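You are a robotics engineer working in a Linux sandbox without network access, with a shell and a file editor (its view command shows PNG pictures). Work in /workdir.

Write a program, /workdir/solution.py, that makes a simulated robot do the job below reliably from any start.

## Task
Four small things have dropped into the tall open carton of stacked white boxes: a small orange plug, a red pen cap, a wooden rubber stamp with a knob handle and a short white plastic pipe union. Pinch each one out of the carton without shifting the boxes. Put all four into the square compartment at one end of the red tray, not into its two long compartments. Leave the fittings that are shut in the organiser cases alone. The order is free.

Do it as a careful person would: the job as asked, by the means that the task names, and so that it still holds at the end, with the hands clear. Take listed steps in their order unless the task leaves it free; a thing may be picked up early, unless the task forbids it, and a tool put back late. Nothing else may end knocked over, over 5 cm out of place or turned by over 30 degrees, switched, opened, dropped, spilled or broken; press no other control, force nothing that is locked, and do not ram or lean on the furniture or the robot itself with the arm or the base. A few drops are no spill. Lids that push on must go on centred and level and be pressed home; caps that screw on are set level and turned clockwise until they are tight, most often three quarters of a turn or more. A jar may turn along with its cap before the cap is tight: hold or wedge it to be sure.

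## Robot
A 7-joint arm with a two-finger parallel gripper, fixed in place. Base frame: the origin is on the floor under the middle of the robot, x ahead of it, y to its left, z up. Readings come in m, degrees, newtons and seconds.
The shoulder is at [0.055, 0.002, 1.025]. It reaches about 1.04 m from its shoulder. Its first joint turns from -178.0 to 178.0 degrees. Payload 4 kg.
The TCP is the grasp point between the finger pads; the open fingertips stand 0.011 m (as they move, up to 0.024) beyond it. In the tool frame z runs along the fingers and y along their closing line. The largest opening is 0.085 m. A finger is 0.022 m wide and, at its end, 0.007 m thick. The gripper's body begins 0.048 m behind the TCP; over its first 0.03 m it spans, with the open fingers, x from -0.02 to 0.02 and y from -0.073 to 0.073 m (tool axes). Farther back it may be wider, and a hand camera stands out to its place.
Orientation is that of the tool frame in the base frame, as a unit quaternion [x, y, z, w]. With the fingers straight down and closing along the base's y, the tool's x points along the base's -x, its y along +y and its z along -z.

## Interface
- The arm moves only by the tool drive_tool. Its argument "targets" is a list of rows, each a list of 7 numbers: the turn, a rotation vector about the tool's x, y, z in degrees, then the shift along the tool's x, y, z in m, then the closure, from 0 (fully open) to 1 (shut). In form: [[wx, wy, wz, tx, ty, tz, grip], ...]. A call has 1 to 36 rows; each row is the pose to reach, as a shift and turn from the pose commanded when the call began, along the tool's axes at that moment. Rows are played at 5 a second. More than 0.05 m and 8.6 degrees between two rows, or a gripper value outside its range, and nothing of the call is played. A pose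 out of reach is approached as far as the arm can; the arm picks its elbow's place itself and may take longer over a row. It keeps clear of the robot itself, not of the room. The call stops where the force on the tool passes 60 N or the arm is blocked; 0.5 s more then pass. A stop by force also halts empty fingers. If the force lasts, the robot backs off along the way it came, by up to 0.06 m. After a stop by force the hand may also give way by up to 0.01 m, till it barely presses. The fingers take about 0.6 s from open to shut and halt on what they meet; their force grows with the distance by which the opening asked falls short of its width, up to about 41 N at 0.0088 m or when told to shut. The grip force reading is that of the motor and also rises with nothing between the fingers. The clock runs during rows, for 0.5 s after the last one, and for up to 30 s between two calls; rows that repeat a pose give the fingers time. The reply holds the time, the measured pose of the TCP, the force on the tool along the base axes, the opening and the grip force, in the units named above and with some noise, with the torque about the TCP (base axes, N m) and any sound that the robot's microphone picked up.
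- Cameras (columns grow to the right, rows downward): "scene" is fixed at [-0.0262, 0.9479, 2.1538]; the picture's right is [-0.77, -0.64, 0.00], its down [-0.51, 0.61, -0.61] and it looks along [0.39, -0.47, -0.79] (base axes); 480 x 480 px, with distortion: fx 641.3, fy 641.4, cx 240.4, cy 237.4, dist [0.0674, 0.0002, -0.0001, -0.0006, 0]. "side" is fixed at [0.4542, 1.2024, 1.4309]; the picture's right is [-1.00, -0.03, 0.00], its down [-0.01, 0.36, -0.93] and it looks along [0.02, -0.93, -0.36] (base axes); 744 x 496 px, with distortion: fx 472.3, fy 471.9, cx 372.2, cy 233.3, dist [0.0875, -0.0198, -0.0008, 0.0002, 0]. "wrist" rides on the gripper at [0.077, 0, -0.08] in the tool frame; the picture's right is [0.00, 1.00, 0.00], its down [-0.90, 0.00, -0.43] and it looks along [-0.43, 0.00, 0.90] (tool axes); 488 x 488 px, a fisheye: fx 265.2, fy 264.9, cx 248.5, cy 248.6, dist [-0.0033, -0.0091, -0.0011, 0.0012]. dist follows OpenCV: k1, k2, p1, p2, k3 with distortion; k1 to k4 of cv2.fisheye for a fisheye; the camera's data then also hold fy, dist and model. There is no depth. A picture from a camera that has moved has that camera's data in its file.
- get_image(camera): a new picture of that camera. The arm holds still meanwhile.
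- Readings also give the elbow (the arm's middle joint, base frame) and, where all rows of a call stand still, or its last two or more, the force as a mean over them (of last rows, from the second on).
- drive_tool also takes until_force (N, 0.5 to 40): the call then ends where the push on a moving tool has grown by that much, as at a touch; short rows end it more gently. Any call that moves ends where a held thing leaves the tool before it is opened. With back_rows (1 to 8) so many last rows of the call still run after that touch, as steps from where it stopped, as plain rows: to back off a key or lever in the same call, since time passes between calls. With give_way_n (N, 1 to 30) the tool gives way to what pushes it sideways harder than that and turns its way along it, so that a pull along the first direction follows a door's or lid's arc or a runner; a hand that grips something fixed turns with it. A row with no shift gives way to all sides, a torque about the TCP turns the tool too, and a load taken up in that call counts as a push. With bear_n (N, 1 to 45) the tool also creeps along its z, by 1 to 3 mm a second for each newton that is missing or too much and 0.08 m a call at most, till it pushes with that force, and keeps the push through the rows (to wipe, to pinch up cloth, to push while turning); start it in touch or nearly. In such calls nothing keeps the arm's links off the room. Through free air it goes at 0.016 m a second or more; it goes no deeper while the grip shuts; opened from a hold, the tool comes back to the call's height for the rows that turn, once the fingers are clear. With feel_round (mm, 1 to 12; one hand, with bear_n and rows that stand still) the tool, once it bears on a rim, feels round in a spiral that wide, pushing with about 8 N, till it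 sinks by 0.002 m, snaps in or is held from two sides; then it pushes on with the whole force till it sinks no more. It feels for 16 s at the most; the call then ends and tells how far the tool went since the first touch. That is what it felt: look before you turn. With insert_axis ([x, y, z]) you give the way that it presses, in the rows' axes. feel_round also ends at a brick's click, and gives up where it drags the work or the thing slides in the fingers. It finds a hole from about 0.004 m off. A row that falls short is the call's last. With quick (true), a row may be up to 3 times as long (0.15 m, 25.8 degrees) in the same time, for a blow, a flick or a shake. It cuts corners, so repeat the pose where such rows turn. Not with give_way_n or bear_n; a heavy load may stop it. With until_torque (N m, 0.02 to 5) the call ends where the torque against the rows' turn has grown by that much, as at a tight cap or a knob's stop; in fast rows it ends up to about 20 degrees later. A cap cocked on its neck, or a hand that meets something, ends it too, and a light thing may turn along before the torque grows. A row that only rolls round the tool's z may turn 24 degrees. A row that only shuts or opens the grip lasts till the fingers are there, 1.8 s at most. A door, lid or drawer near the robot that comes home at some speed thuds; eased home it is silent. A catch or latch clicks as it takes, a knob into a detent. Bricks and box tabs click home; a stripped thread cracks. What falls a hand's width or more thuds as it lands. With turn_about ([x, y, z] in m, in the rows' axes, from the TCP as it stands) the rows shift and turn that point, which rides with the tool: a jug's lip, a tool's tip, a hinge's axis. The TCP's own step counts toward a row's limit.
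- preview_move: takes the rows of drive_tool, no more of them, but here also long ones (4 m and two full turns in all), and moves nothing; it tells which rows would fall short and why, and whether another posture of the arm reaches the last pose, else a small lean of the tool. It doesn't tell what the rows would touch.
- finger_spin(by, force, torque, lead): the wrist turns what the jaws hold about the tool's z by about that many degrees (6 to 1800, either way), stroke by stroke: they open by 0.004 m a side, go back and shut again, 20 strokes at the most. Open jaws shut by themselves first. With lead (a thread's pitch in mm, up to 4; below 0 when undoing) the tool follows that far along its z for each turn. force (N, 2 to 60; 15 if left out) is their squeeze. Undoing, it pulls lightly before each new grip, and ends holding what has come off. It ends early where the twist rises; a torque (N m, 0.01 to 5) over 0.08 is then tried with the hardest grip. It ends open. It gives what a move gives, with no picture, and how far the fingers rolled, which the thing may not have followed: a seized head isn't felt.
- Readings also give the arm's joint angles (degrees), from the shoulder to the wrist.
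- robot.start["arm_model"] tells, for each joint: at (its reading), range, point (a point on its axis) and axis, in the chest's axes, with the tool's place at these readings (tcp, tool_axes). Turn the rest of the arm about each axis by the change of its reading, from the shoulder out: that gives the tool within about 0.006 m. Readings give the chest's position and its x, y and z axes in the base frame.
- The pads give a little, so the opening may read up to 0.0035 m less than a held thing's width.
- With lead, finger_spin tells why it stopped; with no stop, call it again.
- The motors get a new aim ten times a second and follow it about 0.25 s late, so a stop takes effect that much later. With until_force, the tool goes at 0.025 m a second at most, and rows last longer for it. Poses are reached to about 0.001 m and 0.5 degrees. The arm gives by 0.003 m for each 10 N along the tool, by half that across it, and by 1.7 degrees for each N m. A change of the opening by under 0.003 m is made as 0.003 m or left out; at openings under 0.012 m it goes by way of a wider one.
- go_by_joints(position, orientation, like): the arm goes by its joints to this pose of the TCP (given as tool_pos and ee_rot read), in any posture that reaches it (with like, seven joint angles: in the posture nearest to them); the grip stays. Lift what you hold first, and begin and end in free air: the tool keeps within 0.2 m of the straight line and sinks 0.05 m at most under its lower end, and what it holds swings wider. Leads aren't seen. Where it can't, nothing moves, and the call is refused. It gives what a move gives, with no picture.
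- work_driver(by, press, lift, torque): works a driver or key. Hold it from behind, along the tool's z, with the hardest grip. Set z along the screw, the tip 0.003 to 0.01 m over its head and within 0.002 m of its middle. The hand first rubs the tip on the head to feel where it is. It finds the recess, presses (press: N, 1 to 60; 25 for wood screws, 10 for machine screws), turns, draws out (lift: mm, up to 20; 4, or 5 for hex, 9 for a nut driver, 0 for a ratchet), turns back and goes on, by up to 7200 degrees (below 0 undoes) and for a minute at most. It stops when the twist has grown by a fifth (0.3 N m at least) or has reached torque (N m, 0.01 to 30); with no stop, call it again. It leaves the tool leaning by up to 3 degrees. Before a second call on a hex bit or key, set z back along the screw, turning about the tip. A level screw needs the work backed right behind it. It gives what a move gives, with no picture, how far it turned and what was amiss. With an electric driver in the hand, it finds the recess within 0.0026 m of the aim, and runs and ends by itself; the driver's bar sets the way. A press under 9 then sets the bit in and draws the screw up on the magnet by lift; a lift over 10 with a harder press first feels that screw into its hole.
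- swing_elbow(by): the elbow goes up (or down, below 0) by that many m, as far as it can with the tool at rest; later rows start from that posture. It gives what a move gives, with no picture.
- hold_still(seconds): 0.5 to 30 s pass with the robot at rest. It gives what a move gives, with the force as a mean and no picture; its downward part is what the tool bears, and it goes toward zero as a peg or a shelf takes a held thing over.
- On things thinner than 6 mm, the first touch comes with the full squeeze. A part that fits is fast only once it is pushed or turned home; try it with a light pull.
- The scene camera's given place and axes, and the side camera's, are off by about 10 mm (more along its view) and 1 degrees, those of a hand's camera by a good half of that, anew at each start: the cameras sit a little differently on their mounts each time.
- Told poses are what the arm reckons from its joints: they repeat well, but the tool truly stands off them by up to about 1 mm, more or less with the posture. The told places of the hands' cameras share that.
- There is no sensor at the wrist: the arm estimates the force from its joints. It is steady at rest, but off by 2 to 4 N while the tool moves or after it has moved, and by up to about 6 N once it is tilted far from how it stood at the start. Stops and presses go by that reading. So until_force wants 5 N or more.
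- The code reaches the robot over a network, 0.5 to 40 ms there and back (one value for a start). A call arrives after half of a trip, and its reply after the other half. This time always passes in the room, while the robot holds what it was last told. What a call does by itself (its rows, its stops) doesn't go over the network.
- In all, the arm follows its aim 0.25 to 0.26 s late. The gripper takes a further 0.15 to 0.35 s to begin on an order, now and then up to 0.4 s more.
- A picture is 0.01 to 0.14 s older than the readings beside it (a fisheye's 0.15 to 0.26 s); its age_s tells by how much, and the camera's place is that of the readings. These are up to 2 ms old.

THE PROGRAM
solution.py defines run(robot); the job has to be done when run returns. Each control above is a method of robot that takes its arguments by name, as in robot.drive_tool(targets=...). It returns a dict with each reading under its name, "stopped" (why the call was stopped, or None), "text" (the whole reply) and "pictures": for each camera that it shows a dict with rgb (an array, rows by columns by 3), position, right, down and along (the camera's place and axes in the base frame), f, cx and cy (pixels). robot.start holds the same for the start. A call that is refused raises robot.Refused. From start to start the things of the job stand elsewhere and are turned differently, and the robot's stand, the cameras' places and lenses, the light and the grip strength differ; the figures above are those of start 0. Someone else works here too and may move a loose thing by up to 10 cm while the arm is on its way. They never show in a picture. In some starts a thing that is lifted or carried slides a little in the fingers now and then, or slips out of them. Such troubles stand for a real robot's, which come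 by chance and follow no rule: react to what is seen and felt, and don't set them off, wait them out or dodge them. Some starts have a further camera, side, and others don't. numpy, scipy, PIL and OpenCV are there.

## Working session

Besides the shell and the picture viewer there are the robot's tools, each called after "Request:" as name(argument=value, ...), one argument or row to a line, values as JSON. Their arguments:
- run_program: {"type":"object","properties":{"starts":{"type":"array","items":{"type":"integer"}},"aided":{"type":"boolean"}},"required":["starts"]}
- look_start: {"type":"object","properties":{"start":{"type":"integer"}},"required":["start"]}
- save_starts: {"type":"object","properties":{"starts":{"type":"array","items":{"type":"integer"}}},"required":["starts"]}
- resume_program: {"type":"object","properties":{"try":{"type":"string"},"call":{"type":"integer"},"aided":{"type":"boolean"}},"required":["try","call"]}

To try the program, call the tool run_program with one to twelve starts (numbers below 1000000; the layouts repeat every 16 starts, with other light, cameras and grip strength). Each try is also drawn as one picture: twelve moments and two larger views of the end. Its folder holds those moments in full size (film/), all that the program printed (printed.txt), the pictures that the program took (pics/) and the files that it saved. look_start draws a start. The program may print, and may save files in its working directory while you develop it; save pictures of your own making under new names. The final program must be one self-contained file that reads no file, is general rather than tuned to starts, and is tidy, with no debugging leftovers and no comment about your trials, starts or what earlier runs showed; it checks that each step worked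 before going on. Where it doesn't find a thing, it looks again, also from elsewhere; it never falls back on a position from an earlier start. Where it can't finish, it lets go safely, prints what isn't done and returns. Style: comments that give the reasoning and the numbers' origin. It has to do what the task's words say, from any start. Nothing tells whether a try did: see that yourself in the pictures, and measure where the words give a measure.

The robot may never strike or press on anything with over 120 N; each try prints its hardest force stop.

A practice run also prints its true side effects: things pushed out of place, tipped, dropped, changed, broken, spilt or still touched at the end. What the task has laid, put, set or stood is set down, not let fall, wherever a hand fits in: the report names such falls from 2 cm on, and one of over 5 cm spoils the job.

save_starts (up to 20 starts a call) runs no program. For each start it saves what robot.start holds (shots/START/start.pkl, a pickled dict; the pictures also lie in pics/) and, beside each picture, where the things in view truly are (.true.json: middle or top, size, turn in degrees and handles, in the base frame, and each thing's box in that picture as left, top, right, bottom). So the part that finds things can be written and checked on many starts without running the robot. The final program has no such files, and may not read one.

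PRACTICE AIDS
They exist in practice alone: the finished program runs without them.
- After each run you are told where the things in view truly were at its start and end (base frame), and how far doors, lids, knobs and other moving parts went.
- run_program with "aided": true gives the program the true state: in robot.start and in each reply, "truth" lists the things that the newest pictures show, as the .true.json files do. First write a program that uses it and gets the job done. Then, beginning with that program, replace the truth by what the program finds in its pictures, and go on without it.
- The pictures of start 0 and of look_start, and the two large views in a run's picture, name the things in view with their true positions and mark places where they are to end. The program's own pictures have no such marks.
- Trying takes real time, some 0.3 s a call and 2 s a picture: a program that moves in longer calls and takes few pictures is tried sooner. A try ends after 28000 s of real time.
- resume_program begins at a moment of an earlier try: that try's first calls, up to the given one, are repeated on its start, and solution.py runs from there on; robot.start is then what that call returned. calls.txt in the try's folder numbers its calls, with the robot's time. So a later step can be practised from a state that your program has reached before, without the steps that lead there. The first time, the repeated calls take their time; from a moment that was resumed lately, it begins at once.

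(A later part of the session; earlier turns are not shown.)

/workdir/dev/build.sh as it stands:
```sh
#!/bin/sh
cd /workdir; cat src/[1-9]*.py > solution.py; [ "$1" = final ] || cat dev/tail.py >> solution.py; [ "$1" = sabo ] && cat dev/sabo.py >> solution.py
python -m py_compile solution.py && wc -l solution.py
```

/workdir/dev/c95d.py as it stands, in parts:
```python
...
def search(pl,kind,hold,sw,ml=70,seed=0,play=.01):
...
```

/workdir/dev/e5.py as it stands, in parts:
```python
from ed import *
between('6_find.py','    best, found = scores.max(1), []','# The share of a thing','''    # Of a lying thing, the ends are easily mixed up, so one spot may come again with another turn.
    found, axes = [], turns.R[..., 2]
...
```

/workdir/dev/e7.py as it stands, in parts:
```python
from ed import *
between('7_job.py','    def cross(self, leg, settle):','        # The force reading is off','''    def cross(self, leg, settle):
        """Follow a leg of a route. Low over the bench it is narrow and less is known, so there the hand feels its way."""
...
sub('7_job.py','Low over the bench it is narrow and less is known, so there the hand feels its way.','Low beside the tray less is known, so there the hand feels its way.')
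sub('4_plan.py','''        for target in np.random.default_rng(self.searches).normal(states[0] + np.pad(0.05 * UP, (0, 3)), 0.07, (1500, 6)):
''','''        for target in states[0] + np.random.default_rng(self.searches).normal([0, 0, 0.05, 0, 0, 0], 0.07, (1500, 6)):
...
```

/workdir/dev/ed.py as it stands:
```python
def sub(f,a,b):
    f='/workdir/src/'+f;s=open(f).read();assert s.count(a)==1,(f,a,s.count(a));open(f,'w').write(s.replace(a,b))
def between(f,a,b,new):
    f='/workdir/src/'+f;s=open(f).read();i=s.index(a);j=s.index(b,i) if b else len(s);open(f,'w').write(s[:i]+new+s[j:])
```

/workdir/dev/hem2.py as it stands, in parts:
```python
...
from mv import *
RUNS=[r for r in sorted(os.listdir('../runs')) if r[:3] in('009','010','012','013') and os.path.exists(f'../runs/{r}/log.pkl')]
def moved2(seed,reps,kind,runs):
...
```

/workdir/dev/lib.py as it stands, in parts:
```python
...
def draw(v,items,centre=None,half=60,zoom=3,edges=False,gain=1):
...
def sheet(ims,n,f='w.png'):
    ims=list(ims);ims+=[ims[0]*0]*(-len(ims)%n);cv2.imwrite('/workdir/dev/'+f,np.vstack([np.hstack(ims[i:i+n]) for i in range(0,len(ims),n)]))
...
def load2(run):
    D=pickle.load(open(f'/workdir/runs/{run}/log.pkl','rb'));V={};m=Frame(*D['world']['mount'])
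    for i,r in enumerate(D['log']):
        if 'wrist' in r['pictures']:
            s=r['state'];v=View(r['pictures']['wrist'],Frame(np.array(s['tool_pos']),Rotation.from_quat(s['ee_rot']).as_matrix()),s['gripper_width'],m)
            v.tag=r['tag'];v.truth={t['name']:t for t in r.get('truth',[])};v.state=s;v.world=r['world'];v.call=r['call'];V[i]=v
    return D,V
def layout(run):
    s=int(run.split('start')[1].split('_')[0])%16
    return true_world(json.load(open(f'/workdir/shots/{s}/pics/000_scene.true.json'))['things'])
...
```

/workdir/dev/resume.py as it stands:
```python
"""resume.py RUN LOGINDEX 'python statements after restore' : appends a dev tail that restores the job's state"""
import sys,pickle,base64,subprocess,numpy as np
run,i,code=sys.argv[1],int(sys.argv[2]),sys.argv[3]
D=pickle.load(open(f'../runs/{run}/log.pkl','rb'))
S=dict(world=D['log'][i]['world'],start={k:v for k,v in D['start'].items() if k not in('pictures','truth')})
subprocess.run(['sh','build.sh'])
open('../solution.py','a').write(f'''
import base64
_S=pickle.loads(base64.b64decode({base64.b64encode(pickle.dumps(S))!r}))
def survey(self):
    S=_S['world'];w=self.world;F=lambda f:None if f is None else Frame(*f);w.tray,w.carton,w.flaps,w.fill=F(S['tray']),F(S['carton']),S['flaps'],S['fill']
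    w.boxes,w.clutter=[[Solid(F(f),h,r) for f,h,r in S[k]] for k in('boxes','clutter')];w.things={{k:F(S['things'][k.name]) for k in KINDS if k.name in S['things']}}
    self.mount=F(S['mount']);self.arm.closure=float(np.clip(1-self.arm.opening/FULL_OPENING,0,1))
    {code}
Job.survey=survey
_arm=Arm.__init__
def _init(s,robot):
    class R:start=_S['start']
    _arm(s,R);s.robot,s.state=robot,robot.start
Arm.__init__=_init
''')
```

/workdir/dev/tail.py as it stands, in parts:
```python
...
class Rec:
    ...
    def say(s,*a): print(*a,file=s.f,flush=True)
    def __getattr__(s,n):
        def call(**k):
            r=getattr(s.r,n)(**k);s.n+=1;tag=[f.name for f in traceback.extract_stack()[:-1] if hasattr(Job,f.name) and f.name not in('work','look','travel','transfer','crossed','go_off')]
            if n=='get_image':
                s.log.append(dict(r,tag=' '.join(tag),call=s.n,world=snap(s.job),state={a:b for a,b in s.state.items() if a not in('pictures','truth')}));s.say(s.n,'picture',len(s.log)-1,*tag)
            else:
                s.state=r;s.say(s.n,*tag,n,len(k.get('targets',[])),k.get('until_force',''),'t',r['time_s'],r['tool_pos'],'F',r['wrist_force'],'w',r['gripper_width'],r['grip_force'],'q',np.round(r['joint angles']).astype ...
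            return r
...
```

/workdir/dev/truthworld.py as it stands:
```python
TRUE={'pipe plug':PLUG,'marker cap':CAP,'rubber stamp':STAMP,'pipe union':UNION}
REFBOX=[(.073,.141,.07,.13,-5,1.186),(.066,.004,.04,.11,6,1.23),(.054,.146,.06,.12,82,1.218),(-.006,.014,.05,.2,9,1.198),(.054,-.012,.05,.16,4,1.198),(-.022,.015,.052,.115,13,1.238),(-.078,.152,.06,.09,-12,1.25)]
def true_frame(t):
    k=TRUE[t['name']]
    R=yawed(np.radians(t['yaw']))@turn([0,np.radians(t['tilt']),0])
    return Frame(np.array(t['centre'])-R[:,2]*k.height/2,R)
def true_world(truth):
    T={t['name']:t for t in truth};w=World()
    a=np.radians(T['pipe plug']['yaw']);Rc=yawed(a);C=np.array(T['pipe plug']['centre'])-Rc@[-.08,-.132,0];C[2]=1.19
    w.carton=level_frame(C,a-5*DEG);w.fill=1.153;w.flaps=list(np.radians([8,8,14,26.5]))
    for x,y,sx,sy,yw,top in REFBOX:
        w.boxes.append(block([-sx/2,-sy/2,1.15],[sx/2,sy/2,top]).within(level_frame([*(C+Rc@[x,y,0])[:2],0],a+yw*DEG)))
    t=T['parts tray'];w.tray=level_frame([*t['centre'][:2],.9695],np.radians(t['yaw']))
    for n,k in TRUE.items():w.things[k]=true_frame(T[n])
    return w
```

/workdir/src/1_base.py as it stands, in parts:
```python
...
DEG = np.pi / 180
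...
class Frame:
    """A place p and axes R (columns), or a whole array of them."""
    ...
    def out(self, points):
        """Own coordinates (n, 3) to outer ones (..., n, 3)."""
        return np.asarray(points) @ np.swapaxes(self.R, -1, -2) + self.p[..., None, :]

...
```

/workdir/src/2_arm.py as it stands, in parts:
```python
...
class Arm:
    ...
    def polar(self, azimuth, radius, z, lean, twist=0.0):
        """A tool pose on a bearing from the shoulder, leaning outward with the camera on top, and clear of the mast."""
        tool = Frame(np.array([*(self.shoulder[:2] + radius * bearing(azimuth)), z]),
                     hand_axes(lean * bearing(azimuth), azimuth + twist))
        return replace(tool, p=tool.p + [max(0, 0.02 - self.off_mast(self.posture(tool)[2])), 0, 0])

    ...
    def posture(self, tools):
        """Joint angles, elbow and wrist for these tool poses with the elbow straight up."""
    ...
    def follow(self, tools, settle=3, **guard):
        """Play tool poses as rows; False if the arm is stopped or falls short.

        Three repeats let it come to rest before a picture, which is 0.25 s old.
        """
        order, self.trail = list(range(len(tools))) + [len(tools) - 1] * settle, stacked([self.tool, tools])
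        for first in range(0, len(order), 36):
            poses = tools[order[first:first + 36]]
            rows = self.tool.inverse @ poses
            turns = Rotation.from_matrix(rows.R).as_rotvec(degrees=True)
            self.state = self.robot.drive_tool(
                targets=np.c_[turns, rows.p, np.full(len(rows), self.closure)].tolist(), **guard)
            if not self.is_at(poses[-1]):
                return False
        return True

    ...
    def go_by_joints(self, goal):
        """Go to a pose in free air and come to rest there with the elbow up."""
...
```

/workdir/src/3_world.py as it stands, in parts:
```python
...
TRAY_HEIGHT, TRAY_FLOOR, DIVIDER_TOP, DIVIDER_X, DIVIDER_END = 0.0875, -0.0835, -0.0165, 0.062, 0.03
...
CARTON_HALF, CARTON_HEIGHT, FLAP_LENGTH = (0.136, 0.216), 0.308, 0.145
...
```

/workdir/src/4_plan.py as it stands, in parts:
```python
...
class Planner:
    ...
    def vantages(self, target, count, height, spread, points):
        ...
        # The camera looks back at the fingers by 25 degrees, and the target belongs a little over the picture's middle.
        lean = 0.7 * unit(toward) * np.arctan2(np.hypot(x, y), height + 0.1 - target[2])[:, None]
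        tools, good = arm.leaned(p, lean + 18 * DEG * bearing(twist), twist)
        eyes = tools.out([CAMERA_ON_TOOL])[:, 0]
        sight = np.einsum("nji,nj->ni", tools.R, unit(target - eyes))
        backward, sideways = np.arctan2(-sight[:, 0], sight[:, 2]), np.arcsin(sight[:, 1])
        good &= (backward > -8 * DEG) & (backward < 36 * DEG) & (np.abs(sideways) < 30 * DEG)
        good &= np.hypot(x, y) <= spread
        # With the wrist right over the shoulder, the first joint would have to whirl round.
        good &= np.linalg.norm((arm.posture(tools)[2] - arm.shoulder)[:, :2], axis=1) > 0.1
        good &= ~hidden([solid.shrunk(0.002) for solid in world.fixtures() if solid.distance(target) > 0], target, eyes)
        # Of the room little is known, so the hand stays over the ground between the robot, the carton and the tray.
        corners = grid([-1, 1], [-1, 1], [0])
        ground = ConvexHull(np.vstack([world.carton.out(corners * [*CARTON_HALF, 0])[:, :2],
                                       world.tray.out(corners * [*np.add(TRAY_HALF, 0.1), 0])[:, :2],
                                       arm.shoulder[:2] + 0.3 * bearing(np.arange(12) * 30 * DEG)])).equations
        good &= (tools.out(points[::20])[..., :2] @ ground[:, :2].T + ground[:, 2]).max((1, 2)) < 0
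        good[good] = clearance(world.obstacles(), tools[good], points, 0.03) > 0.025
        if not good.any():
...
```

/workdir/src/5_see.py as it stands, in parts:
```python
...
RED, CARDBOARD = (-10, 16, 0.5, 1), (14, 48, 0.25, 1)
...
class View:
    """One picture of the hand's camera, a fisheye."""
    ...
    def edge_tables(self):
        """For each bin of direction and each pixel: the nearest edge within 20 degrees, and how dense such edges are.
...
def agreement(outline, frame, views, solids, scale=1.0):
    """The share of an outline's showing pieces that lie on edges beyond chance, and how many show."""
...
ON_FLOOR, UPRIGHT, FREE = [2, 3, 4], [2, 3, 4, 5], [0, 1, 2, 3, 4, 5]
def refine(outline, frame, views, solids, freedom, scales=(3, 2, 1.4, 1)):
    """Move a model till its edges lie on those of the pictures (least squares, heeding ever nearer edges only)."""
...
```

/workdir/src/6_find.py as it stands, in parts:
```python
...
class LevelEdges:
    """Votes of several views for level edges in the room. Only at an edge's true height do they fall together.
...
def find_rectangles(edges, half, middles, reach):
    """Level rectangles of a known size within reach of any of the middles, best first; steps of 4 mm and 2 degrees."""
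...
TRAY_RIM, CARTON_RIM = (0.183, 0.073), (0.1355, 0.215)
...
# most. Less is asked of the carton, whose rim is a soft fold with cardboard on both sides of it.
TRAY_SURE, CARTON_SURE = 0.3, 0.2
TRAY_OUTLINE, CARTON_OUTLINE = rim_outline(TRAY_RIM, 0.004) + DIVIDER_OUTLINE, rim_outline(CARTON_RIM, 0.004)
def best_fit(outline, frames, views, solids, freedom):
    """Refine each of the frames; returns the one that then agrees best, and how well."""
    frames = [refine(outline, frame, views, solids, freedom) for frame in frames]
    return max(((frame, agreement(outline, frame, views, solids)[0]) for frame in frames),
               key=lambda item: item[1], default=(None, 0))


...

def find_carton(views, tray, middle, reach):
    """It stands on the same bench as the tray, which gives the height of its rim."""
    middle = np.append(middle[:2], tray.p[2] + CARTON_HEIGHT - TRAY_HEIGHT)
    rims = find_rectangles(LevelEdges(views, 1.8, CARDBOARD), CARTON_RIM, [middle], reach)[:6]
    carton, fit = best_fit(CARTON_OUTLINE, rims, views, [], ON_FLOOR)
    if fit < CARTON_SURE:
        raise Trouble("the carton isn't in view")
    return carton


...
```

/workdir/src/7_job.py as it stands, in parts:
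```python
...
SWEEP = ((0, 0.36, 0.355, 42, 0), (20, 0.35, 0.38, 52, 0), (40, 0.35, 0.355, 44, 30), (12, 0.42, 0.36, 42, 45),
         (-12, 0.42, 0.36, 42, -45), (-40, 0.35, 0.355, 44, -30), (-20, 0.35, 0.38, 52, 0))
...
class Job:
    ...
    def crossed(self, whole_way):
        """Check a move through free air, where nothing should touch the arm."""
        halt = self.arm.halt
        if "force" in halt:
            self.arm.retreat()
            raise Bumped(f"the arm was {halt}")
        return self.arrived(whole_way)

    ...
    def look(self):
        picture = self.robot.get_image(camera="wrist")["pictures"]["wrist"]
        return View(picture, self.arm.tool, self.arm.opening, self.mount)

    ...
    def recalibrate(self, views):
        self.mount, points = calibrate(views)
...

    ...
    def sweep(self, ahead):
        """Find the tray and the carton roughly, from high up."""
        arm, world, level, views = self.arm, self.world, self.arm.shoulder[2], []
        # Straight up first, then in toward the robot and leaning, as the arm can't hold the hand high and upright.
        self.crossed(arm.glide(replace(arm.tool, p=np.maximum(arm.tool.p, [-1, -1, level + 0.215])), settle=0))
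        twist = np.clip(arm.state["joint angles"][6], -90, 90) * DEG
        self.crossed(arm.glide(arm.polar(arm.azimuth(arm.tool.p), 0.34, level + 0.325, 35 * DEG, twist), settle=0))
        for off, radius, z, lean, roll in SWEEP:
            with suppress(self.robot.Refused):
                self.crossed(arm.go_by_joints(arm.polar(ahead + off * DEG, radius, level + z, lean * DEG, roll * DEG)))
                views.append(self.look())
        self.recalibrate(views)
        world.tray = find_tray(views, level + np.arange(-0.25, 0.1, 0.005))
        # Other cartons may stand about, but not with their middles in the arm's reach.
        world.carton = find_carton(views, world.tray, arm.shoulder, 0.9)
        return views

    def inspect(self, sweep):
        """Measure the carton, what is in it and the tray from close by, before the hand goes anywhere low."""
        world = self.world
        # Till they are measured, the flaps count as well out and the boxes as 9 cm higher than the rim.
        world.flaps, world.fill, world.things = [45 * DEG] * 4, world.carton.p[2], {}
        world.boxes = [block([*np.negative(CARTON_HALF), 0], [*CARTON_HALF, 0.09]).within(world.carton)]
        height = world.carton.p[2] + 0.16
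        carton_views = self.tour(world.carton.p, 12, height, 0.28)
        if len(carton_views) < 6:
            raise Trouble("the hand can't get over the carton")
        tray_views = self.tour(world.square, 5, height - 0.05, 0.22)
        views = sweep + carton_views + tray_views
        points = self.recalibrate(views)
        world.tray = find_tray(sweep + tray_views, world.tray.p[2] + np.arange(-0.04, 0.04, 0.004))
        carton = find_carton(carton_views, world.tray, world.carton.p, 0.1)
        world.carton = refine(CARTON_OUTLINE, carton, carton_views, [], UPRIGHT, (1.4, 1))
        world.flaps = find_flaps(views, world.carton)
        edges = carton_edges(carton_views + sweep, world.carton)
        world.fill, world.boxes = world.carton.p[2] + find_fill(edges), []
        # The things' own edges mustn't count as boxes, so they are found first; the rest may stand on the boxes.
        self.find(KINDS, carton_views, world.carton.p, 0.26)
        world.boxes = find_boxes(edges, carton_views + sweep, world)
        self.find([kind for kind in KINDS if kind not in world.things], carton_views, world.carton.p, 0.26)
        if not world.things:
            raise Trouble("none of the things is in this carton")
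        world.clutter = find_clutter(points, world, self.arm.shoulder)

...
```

View /workdir/dev/w.png

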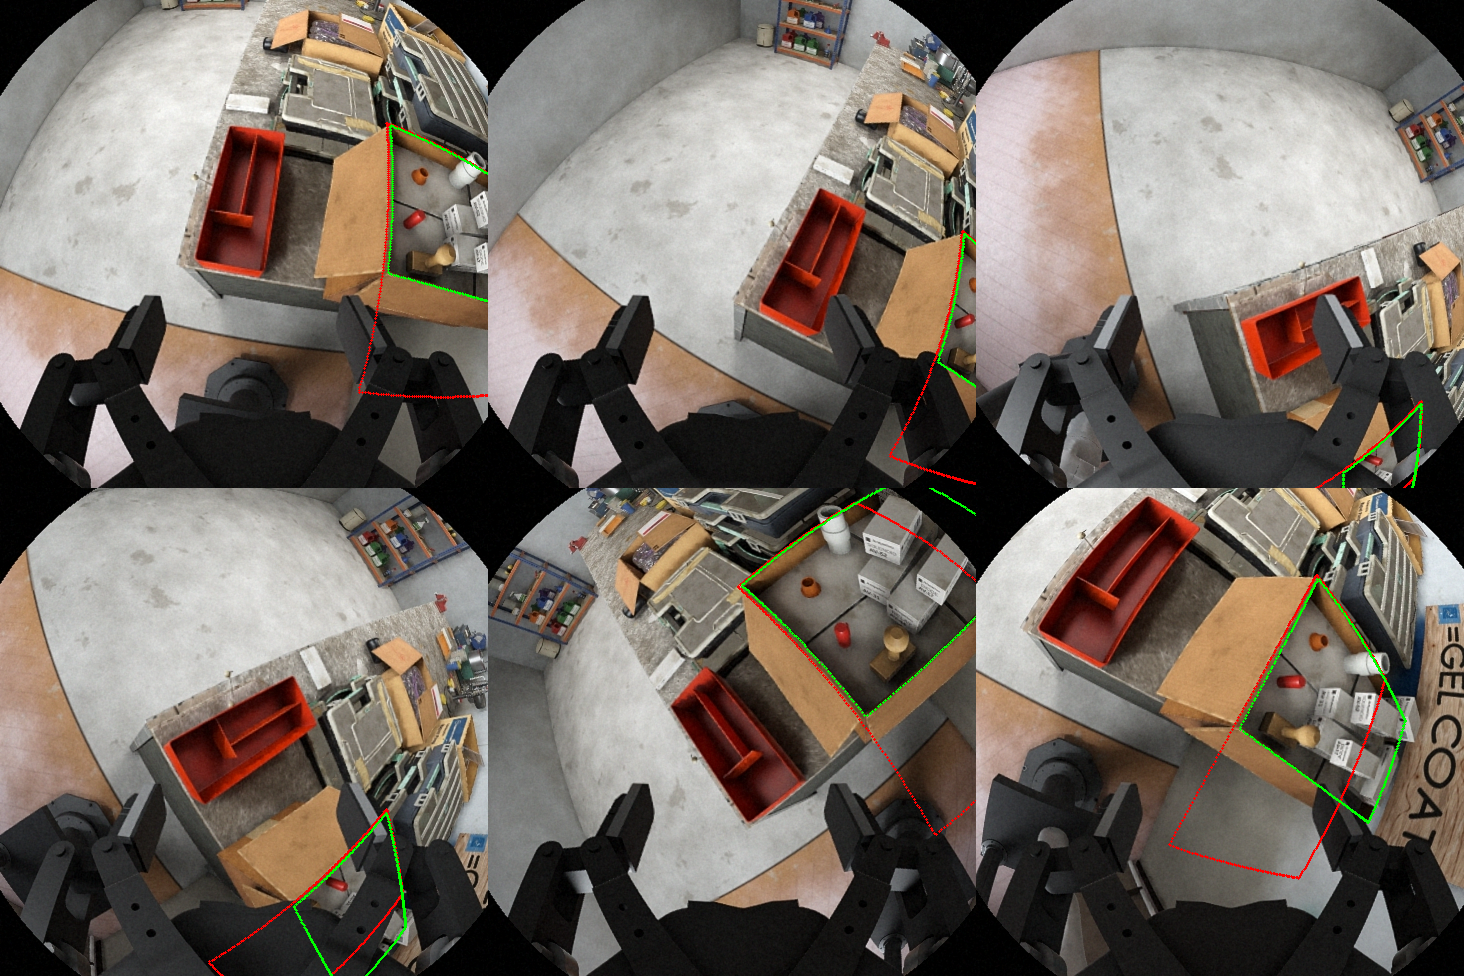

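```bash
cd /workdir/dev; cat ftest.py; python - <<'EOF'
s=open('tail.py').read()
s=s.replace("            r=getattr(s.r,n)(**k);s.n+=1;","            try:r=getattr(s.r,n)(**k)\n            except s.Refused as e:s.say('  ## refused',n,e);raise\n            s.n+=1;")
open('tail.py','w').write(s)
EOF
python resume.py 013_start92 6 'arm=self.arm;level=arm.shoulder[2];ahead=arm.azimuth(np.array([0.4146, 0.0609,0]))
    for off, radius, z, lean, roll in SWEEP[5:]+SWEEP[::-1]:
        g=arm.polar(ahead + off * DEG, radius, level + z, lean * DEG, roll * DEG)
        try:arm.go_by_joints(g);print(off,"ok",np.round(arm.state["joint angles"]))
        except self.robot.Refused as e:print(off,e,np.round(arm.posture(g)[0]/DEG))
    raise Bumped("test end")'
```

```text
from lib import *
if len(sys.argv)>2:exec(open(sys.argv[2]).read())
S=pickle.load(open('cache/fset.pkl','rb'));t0=time.time();bad=0
class R:start=pickle.load(open('../shots/0/start.pkl','rb'))
S=[(n,s) for n,s in enumerate(S) if (s['tilt']>5 or s['c'][2]<1) and s['run']!='008_start14']
for n,s in S[int(sys.argv[1])::2]:
    k=KINDS[s['kind']];job=Job(R);job.world=w=world_of(s['world'])
    V=[View(p,Frame(np.array(st['tool_pos']),Rotation.from_quat(st['ee_rot']).as_matrix()),st['gripper_width'],Frame(*s['mount'])) for p,st in s['pics']];r=[]
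    job.review(V,s['c']);T=dict(w.things)
    for off in([.03,.02,0],[-.0213,.0327,0],[.0027,-.0413,0]):
        w.things=dict(T);job.find([k],V,s['c']+off,.2);e=min(99,np.linalg.norm(k.middle(w.things[k])-s['c'])*1000) if k in w.things else -1
        r.append('--' if e<0 else '%2d'%e);bad+=e<0 or e>8
    if any(x=='--' or int(x)>8 for x in r):print(n,s['run'][9:],k.name[-5:],s['tilt'],'z%.2f'%s['c'][2],*r,flush=True)
print('bad',bad,'of',3*len(S[int(sys.argv[1])::2]),'time',round(time.time()-t0))
2315 solution.py
```

Request:
resume_program(
  try="013_start92",
  call=17,
)

```text
start 92: the program ran to its end; ended at 43 s after 14 calls; force stops 0; side effects: none; picture: runs/015_start92/film.png
truly, at the start (base frame, m): pipe plug middle [0.7, -0.2, 1.163], turned -180.0 degrees; parts tray middle [0.71, 0.12, 0.926], turned 180.0 degrees; rubber stamp middle [0.535, -0.19, 1.192], turned -90.0 degrees; marker cap middle [0.6, -0.166, 1.174], turned -180.0 degrees; pipe union middle [0.726, -0.303, 1.193], turned 163.0 degrees; front tall carton flap middle [0.64, -0.082, 1.117], turned to 243.5 degrees (shut 0.0, open 190.0); hose kit box middle [0.565, -0.222, 1.108], turned 175.0 degrees; hose kit box middle [0.694, -0.233, 1.108], turned 175.0 degrees; right tall carton flap middle [0.474, -0.319, 1.117], turned to 262.0 degrees (shut 0.0, open 190.0); relay box middle [0.566, -0.32, 1.176], turned -176.0 degrees
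truly, at the end (base frame, m): pipe plug middle [0.7, -0.2, 1.163], turned -180.0 degrees; parts tray middle [0.71, 0.12, 0.926], turned 180.0 degrees; rubber stamp middle [0.535, -0.19, 1.192], turned -90.0 degrees; marker cap middle [0.6, -0.166, 1.174], turned -180.0 degrees; pipe union middle [0.726, -0.303, 1.193], turned 163.0 degrees; front tall carton flap middle [0.64, -0.082, 1.117], turned to 243.5 degrees (shut 0.0, open 190.0); hose kit box middle [0.565, -0.222, 1.108], turned 175.0 degrees
truly, parts that move: front tall carton flap turns from 0 (shut) to 190 (open) degrees: 243.5 at the start, 243.5 to 243.5 on the way, 243.5 at the end; right tall carton flap turns from 0 (shut) to 190 (open) degrees: 262 at the start, 262 to 262 on the way, 262 at the end
-40 it found no way there; nothing moved [-30. -17.   0.  73.  -0.  80. -30.]
-20 it found no way there; nothing moved [-10. -21.   0.  77.   0.  72.  -0.]
-20 it found no way there; nothing moved [-10. -21.   0.  77.   0.  72.  -0.]
-40 it found no way there; nothing moved [-30. -17.   0.  73.  -0.  80. -30.]
-12 ok [ -2.  -7.   0.  64.   0.  81. -45.]
12 ok [21. -7. -0. 64. -0. 81. 45.]
40 ok [ 40. -15.  -0.  72.  -7.  79.  38.]
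20 ok [ 25. -18.   1.  75.  -5.  71.   5.]
0 ok [ 10. -15.   0.  70.  -1.  82.   0.]
Giving up: test end
Not seen in the square compartment: orange plug, red pen cap, rubber stamp, pipe union
```

```bash
cd /workdir/dev; python resume.py 013_start92 6 'arm=self.arm;level=arm.shoulder[2]
    for ahead in(9,-10,-30,-45):
      for off, radius, z, lean, roll in SWEEP[5:]+SWEEP[:1]:
        for further in(0,.02,.04,.08):
            g=arm.polar((ahead + off) * DEG, radius+further, level + z, lean * DEG, roll * DEG)
            try:arm.go_by_joints(g);print(ahead+off,further,"ok",np.round(arm.state["joint angles"][:4]),np.round(arm.state["elbow"],2));break
            except self.robot.Refused as e:pass
    raise Bumped("test end")'
```

```text
2315 solution.py
```

Request:
resume_program(
  try="013_start92",
  call=17,
)

```text
start 92: the program ran to its end; ended at 67 s after 45 calls; force stops 0; side effects: none; picture: runs/016_start92/film.png
truly, at the start (base frame, m): pipe plug middle [0.7, -0.2, 1.163], turned -180.0 degrees; parts tray middle [0.71, 0.12, 0.926], turned 180.0 degrees; rubber stamp middle [0.535, -0.19, 1.192], turned -90.0 degrees; marker cap middle [0.6, -0.166, 1.174], turned -180.0 degrees; pipe union middle [0.726, -0.303, 1.193], turned 163.0 degrees; front tall carton flap middle [0.64, -0.082, 1.117], turned to 243.5 degrees (shut 0.0, open 190.0); hose kit box middle [0.565, -0.222, 1.108], turned 175.0 degrees; hose kit box middle [0.694, -0.233, 1.108], turned 175.0 degrees; right tall carton flap middle [0.474, -0.319, 1.117], turned to 262.0 degrees (shut 0.0, open 190.0); relay box middle [0.566, -0.32, 1.176], turned -176.0 degrees
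truly, at the end (base frame, m): pipe plug middle [0.7, -0.2, 1.163], turned -180.0 degrees; parts tray middle [0.71, 0.12, 0.926], turned 180.0 degrees; rubber stamp middle [0.535, -0.19, 1.192], turned -90.0 degrees; marker cap middle [0.6, -0.166, 1.174], turned -180.0 degrees; pipe union middle [0.726, -0.303, 1.193], turned 163.0 degrees; diode box middle [0.553, -0.336, 1.212], turned -174.0 degrees; right tall carton flap middle [0.474, -0.319, 1.117], turned to 262.0 degrees (shut 0.0, open 190.0); relay box middle [0.566, -0.32, 1.176], turned -176.0 degrees; lamp box middle [0.567, -0.478, 1.202], turned -98.0 degrees; solenoid box middle [0.642, -0.347, 1.218], turned -167.0 degrees; breaker box middle [0.547, -0.473, 1.171], turned 175.0 degrees; level sender box middle [0.627, -0.346, 1.177], turned -171.0 degrees; hose kit box middle [0.565, -0.222, 1.108], turned 175.0 degrees; hose kit box middle [0.546, -0.431, 1.11], turned 175.0 degrees; gauge box middle [0.705, -0.482, 1.217], turned 166.0 degrees; front tall carton flap middle [0.64, -0.082, 1.117], turned to 243.5 degrees (shut 0.0, open 190.0)
truly, parts that move: front tall carton flap turns from 0 (shut) to 190 (open) degrees: 243.5 at the start, 243.5 to 243.5 on the way, 243.5 at the end; right tall carton flap turns from 0 (shut) to 190 (open) degrees: 262 at the start, 262 to 262 on the way, 262 at the end; back tall carton flap turns from 0 (shut) to 190 (open) degrees: 262 at the start, 262 to 262 on the way, 262 at the end
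-31 0.04 ok [-30. -12.   1.  70.] [-0.02  0.04  1.44]
-11 0.08 ok [-12. -12.  -1.  71.] [-0.02  0.01  1.44]
9 0 ok [  8. -15.   0.  70.] [-0.04 -0.02  1.43]
-50 0.08 ok [-48.  -8.   2.  67.] [0.02 0.04 1.44]
-30 0.08 ok [-31. -12.  -1.  71.] [-0.01  0.04  1.44]
-10 0 ok [-10. -15.   0.  70.] [-0.05  0.01  1.43]
-70 0.08 ok [-70.  -8.   0.  67.] [0.04 0.05 1.44]
-30 0 ok [-30. -15.   0.  70.] [-0.04  0.05  1.43]
-85 0 ok [-82. -17.   2.  73.] [0.04 0.12 1.43]
-65 0.08 ok [-65. -12.  -0.  71.] [0.02 0.08 1.44]
-45 0.04 ok [-47. -10.  -1.  67.] [0.01 0.05 1.44]
Giving up: test end
Not seen in the square compartment: orange plug, red pen cap, rubber stamp, pipe union
```

```bash
cd /workdir/dev; cat > cart.py <<'EOF'
from lib import *
RUNS=[r for r in sorted(os.listdir('../runs')) if r[:3] in('007','008','009','010','011','012','013') and os.path.exists(f'../runs/{r}/log.pkl')]
for run in RUNS[int(sys.argv[1])::2]:
  try:
    D,V=load2(run);tw=layout(run);V=list(V.values());sw=list(itertools.takewhile(lambda v:'sweep' in v.tag,V));cv=V[len(sw):len(sw)+12];t0=time.time()
    mid=np.array([.055,0,tw.carton.p[2]]);out=run
    for views in(cv,sw+cv):
        rims=find_rectangles(LevelEdges(views,1.8,CARDBOARD),CARTON_RIM,[mid],.9)[:6];r=[]
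        for f in rims:
            f=refine(CARTON_OUTLINE,f,views,[],ON_FLOOR);ok=np.linalg.norm(f.p-tw.carton.p)<.012
            r.append(('T' if ok else 'f')+'%.2f/%.2f'%(agreement(CARTON_OUTLINE,f,views,[])[0],agreement(CARTON_OUTLINE,f,views,[],2)[0]))
        out+=' | '+' '.join(r[:3])
    print(out,'%.0fs'%(time.time()-t0),flush=True);View.edge_tables.cache_clear()
  except Exception as e:print(run,repr(e)[:50])
EOF
python cart.py 0 > a.txt 2>&1 & python cart.py 1 > b.txt 2>&1; wait; cat a.txt b.txt | sort | cut -c1-110
```

```text
Still running in the background as job /tmp/bash_jobs.1000/1e5a8bdcf728 (pid 8373).
```

```bash
sleep 200; cd /workdir/dev; cat a.txt b.txt | sort | cut -c1-110; pgrep -f cart.py
```

```text
007_start17 | T0.31/0.36 | T0.31/0.36 5s
007_start18 | T0.36/0.42 | T0.36/0.42 4s
007_start19 | T0.34/0.38 | T0.34/0.38 4s
007_start23 | T0.36/0.37 f0.29/0.31 | T0.36/0.37 f0.29/0.31 5s
007_start24 | T0.36/0.40 | T0.36/0.40 4s
007_start25 | T0.37/0.39 | T0.37/0.39 4s
008_start12 | T0.27/0.34 | T0.29/0.36 31s
008_start13 | T0.29/0.36 | T0.31/0.37 31s
008_start14 | T0.33/0.37 f0.26/0.28 | T0.32/0.36 f0.26/0.28 59s
008_start15 | T0.31/0.36 | T0.32/0.38 31s
008_start18 | T0.33/0.38 | T0.33/0.38 31s
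008_start20 | T0.32/0.36 | T0.32/0.37 30s
009_start28 | T0.35/0.36 | T0.38/0.38 30s
009_start29 | T0.31/0.35 | T0.35/0.38 30s
009_start30 | T0.29/0.34 | T0.32/0.35 29s
009_start31 | T0.29/0.35 | T0.31/0.37 30s
009_start34 | T0.32/0.35 | T0.32/0.35 29s
009_start36 | T0.31/0.35 | T0.35/0.37 29s
010_start33 | T0.28/0.34 | T0.31/0.36 29s
010_start35 | T0.29/0.34 | T0.31/0.36 28s
010_start37 | T0.34/0.38 | T0.35/0.38 29s
010_start38 | T0.31/0.36 | T0.33/0.38 30s
010_start39 | T0.36/0.38 | T0.35/0.38 31s
010_start40 | T0.32/0.36 | T0.32/0.37 30s
010_start48 | T0.28/0.34 | T0.29/0.36 29s
011_start64 | T0.31/0.36 | T0.27/0.35 30s
011_start65 | T0.31/0.36 | T0.30/0.36 30s
011_start66 | T0.30/0.35 | T0.31/0.36 31s
011_start69 | T0.35/0.38 f0.27/0.30 | T0.36/0.38 30s
011_start70 | T0.33/0.37 | T0.36/0.39 30s
011_start73 | T0.30/0.36 | T0.30/0.37 31s
011_start77 | T0.31/0.35 | T0.33/0.37 29s
012_start41 | T0.25/0.32 | T0.27/0.33 29s
012_start42 | T0.32/0.35 | T0.35/0.37 30s
012_start43 | T0.34/0.35 | T0.38/0.38 29s
012_start44 | T0.31/0.36 | T0.32/0.37 30s
012_start45 | T0.31/0.36 | T0.33/0.38 30s
012_start46 | T0.28/0.34 | T0.29/0.35 30s
012_start47 | T0.32/0.36 | T0.35/0.38 30s
013_start81 | T0.28/0.34 | T0.31/0.36 30s
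013_start83 | T0.31/0.34 | T0.33/0.36 30s
013_start85 | T0.34/0.38 f0.26/0.29 | T0.35/0.38 f0.27/0.30 53s
013_start87 | T0.34/0.38 f0.25/0.29 f0.26/0.30 | T0.34/0.38 29s
013_start92 | T0.29/0.35 | T0.29/0.35 28s
013_start95 | T0.35/0.38 | T0.37/0.40 30s
```

```bash
cd /workdir/dev; cat > e.py <<'EOF'
from ed import *
f='7_job.py'
between(f,'        for off, radius, z, lean, roll in SWEEP:','        self.recalibrate(views)','''        for off, radius, z, lean, roll in SWEEP:
            # The arm finds no way to some poses that are so close to the robot; a little further out it does.
            for further in (0, 0.04, 0.08):
                pose = arm.polar(ahead + off * DEG, radius + further, level + z, lean * DEG, roll * DEG)
                with suppress(self.robot.Refused):
                    self.crossed(arm.go_by_joints(pose))
                    views.append(self.look())
                    break
''')
sub(f,'''        # Other cartons may stand about, but not with their middles in the arm's reach.
        world.carton = find_carton(views, world.tray, arm.shoulder, 0.9)
''','''        world.carton = find_carton(views, world.tray, arm.shoulder)
''')
sub(f,'def inspect(self, sweep):','def inspect(self, sweep, again=False):')
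sub(f,'''        carton = find_carton(carton_views, world.tray, world.carton.p, 0.1)
        world.carton = refine(CARTON_OUTLINE, carton, carton_views, [], UPRIGHT, (1.4, 1))
''','''        rough, carton = world.carton, find_carton(carton_views, world.tray, self.arm.shoulder)
        world.carton = refine(CARTON_OUTLINE, carton, carton_views, [], UPRIGHT, (2, 1.4, 1))
        if np.linalg.norm(world.carton.p - rough.p) > 0.05 and not again:
            # The sweep showed too little of the rim, so the tour has gone round the wrong place.
            return self.inspect(sweep, again=True)
''')
f='6_find.py'
between(f,'def find_carton(','    carton, fit = best_fit(CARTON_OUTLINE','''def find_carton(views, tray, shoulder):
    """The tray's bench gives the height of its rim. Other cartons may stand about, but not in the arm's reach."""
    middle = np.append(shoulder[:2], tray.p[2] + CARTON_HEIGHT - TRAY_HEIGHT)
    rims = find_rectangles(LevelEdges(views, 1.8, CARDBOARD), CARTON_RIM, [middle], 0.9)[:6]
''')
sub(f,'TRAY_SURE, CARTON_SURE = 0.3, 0.2','TRAY_SURE, CARTON_SURE = 0.3, 0.15')
f='4_plan.py'
sub(f,'''        # With the wrist right over the shoulder, the first joint would have to whirl round.
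        good &= np.linalg.norm((arm.posture(tools)[2] - arm.shoulder)[:, :2], axis=1) > 0.1
''','''        # With the hand or the wrist over the shoulder, the first joint would have to whirl round.
        for part, least in ((tools.p, 0.25), (arm.posture(tools)[2], 0.1)):
            good &= np.linalg.norm((part - arm.shoulder)[:, :2], axis=1) > least
''')
EOF
python e.py; cat ../runs/01[023]*/log.txt | grep 'inspect tour' | grep -v picture | python -c "
import sys,re,numpy as np
r=[np.hypot(float(m[1])-.055,float(m[2])) for l in sys.stdin if (m:=re.search(r't [\d.]+ \[(\S+), (\S+),',l))];print(np.percentile(r,[0,1,5,50]))"
sed -n 660,700p ../runs/013_start85/log.txt | grep -v settle | sed -E 's/drive_tool //; s/ +/ /g' | cut -c1-200
```

```text
[0.24255352 0.31626506 0.33738383 0.50087459]
 find_thing red pen cap 0.20 4.9s
 find_thing pipe union 0.57 4.8s
 pick pipe union lean 25 twist -153 room 8.8 w 0.038 span 0.038 away [-0.0055 -0.0455 0.0984] 97.3s
339 close_in 5 t 802.5 [0.3506, 0.2144, 1.1484] F [-0.8, -1.4, -1.9] w 0.0541 0.0 q [43, -8, -3, 99, 12, 70, 24] 
340 close_in go cross 36 t 810.3 [0.3999, 0.1428, 1.1483] F [0.7, 0.1, -0.8] w 0.0541 0.0 q [13, 0, 11, 92, -24, 82, -117] 
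341 close_in go cross 2 t 811.2 [0.4007, 0.1416, 1.1487] F [-1.5, 0.6, -0.7] w 0.0541 0.0 q [13, 1, 11, 92, -25, 84, -124] 
342 close_in go cross 9 10 t 817.8 [0.4016, 0.1394, 1.0134] F [-0.9, -1.6, -0.9] w 0.0541 0.0 q [11, 6, 11, 112, -30, 62, -110] 
343 picture 107 close_in
344 close_in 8 8 t 823.3 [0.4065, 0.1859, 0.9151] F [-0.8, -0.7, -2.3] w 0.0541 0.1 q [19, 17, 11, 121, -41, 44, -103] 
345 picture 108 close_in
346 pinch 5 t 825.3 [0.4065, 0.1859, 0.9154] F [-0.7, -0.6, -2.3] w 0.038 32.7 q [19, 17, 11, 121, -41, 44, -103] 
347 pinch 5 t 827.0 [0.4089, 0.1479, 1.0136] F [1.8, 2.3, -1.7] w 0.038 33.3 q [16, 8, 15, 110, -30, 62, -111] 
 set_down lean 14 twist -48 room 3.4 [ 0.3793 -0.012 0.9431] merit -6.4 up -0.27
348 deliver go cross 15 10 t 836.1 [0.3792, -0.0128, 1.0807] F [-0.1, -0.8, -1.0] w 0.0375 33.3 q [10, 11, 12, 89, 1, 94, -48] 
349 picture 109 deliver
 best_fit [0.3361 0.0652 0.9686] 0.16 0.2s
350 deliver review_tray tour go swing go_by_joints 0 t 842.5 [0.3017, 0.0314, 1.2183] F [-1.0, -0.4, -2.2] w 0.0375 33.2 q [-19, -20, 0, 94, -20, 94, 58] 
351 deliver review_tray tour go swing hold_still 0 t 843.5 [0.3016, 0.0314, 1.2183] F [-1.1, -0.5, -2.1] w 0.0375 33.8 q [-19, -20, 0, 94, -20, 94, 58] 
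352 picture 110 deliver review_tray tour
353 deliver review_tray tour go swing go_by_joints 0 t 849.1 [0.4935, 0.0635, 1.2185] F [-1.4, -0.4, -1.6] w 0.0375 33.7 q [14, 21, 1, 49, 8, 112, -37] 
354 deliver review_tray tour go swing hold_still 0 t 850.1 [0.4933, 0.0634, 1.2188] F [-1.3, -0.4, -1.6] w 0.0375 32.9 q [14, 21, 1, 49, 8, 112, -37] 
355 picture 111 deliver review_tray tour
356 deliver review_tray tour go swing go_by_joints 0 t 854.4 [0.3337, 0.2241, 1.2185] F [-0.2, -0.5, -1.2] w 0.0375 33.2 q [41, 4, -1, 71, 4, 102, 33] 
357 deliver review_tray tour go swing hold_still 0 t 855.5 [0.3339, 0.2241, 1.2184] F [-0.2, -0.5, -1.2] w 0.0375 33.3 q [41, 4, -1, 71, 4, 102, 33] 
358 picture 112 deliver review_tray tour
 best_fit [0.335 0.045 0.9686] 0.31 0.3s
```

```bash
cd /workdir/dev; python - <<'EOF'
from lib import *
D,V=load2('013_start85');last=None;lm=None
for i,v in V.items():
    t=v.truth.get('parts tray');m=v.world['tray']
    if t and (last is None or np.linalg.norm(np.subtract(t['centre'],last))>.002):last=t['centre'];print(i,v.call,v.tag,'TRUE',t['centre'],t['yaw'])
    if m is not None and (lm is None or np.linalg.norm(m[0]-lm)>.002):lm=m[0];print(i,v.call,v.tag,'model',m[0],np.degrees(np.arctan2(m[1][1,0],m[1][0,0])).round(1))
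ims=[draw(V[i],[(Frame(*V[i+1].world['tray']).out(TRAY_OUTLINE.points),(0,255,0))],half=220,zoom=1) for i in (107,108,109,110,111,112)];sheet(ims,3)
EOF
sed -n 566,597p ../runs/013_start85/log.txt | grep -v settle | sed -E 's/drive_tool //; s/ +/ /g' | cut -c1-150
```

```text
1 6 survey sweep TRUE [0.332, 0.064, 0.926] -45.0
7 24 survey inspect tour model [0.3332 0.0639 0.9699] -45.0
109 349 deliver TRUE [0.335, 0.045, 0.926] -53.0
113 361 deliver look_round tour model [0.335  0.045  0.9686] -52.8
290 pinch 5 t 670.8 [0.6701, 0.1572, 1.2292] F [-0.2, 1.0, -1.2] w 0.0276 33.0 q [14, 33, -1, 30, 1, 94, 0] 
291 pinch 2 t 672.0 [0.6705, 0.1571, 1.2765] F [-1.8, -0.6, -1.2] w 0.0276 33.7 q [14, 36, -1, 16, 0, 102, 0] 
 set_down lean 22 twist -114 room 9.0 [ 0.4406 -0.0146 0.961 ] merit -0.3 up 1.00
292 deliver go cross 1 t 673.1 [0.6697, 0.1575, 1.3021] F [-0.7, -0.8, -1.8] w 0.0276 33.5 q [14, 33, -1, 19, 0, 98, 0] 
293 deliver go cross 19 t 677.5 [0.4399, -0.0142, 1.302] F [-1.0, -1.3, 0.3] w 0.0276 33.5 q [32, 9, 21, 54, 20, 111, -118] 
294 deliver go cross 12 t 680.4 [0.4412, -0.014, 1.0981] F [-1.7, -0.6, 0.8] w 0.0276 33.1 q [29, 18, 24, 80, 11, 94, -121] 
295 picture 95 deliver
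 best_fit [0.3326 0.0627 0.9686] 0.56 0.2s
 find_thing red pen cap 0.30 0.8s
 set_down lean 22 twist -114 room 9.0 [ 0.4406 -0.0146 0.961 ] merit -0.3 up 1.00
296 deliver go cross 4 t 683.2 [0.4408, -0.0144, 1.0684] F [-0.8, -1.2, -1.4] w 0.0276 33.3 q [29, 19, 24, 84, 11, 90, -122] 
297 deliver lower 4 10 t 687.5 [0.4408, -0.0145, 0.9726] F [-0.4, -0.1, 0.2] w 0.0276 32.9 q [28, 24, 24, 96, 10, 74, -126] 
```

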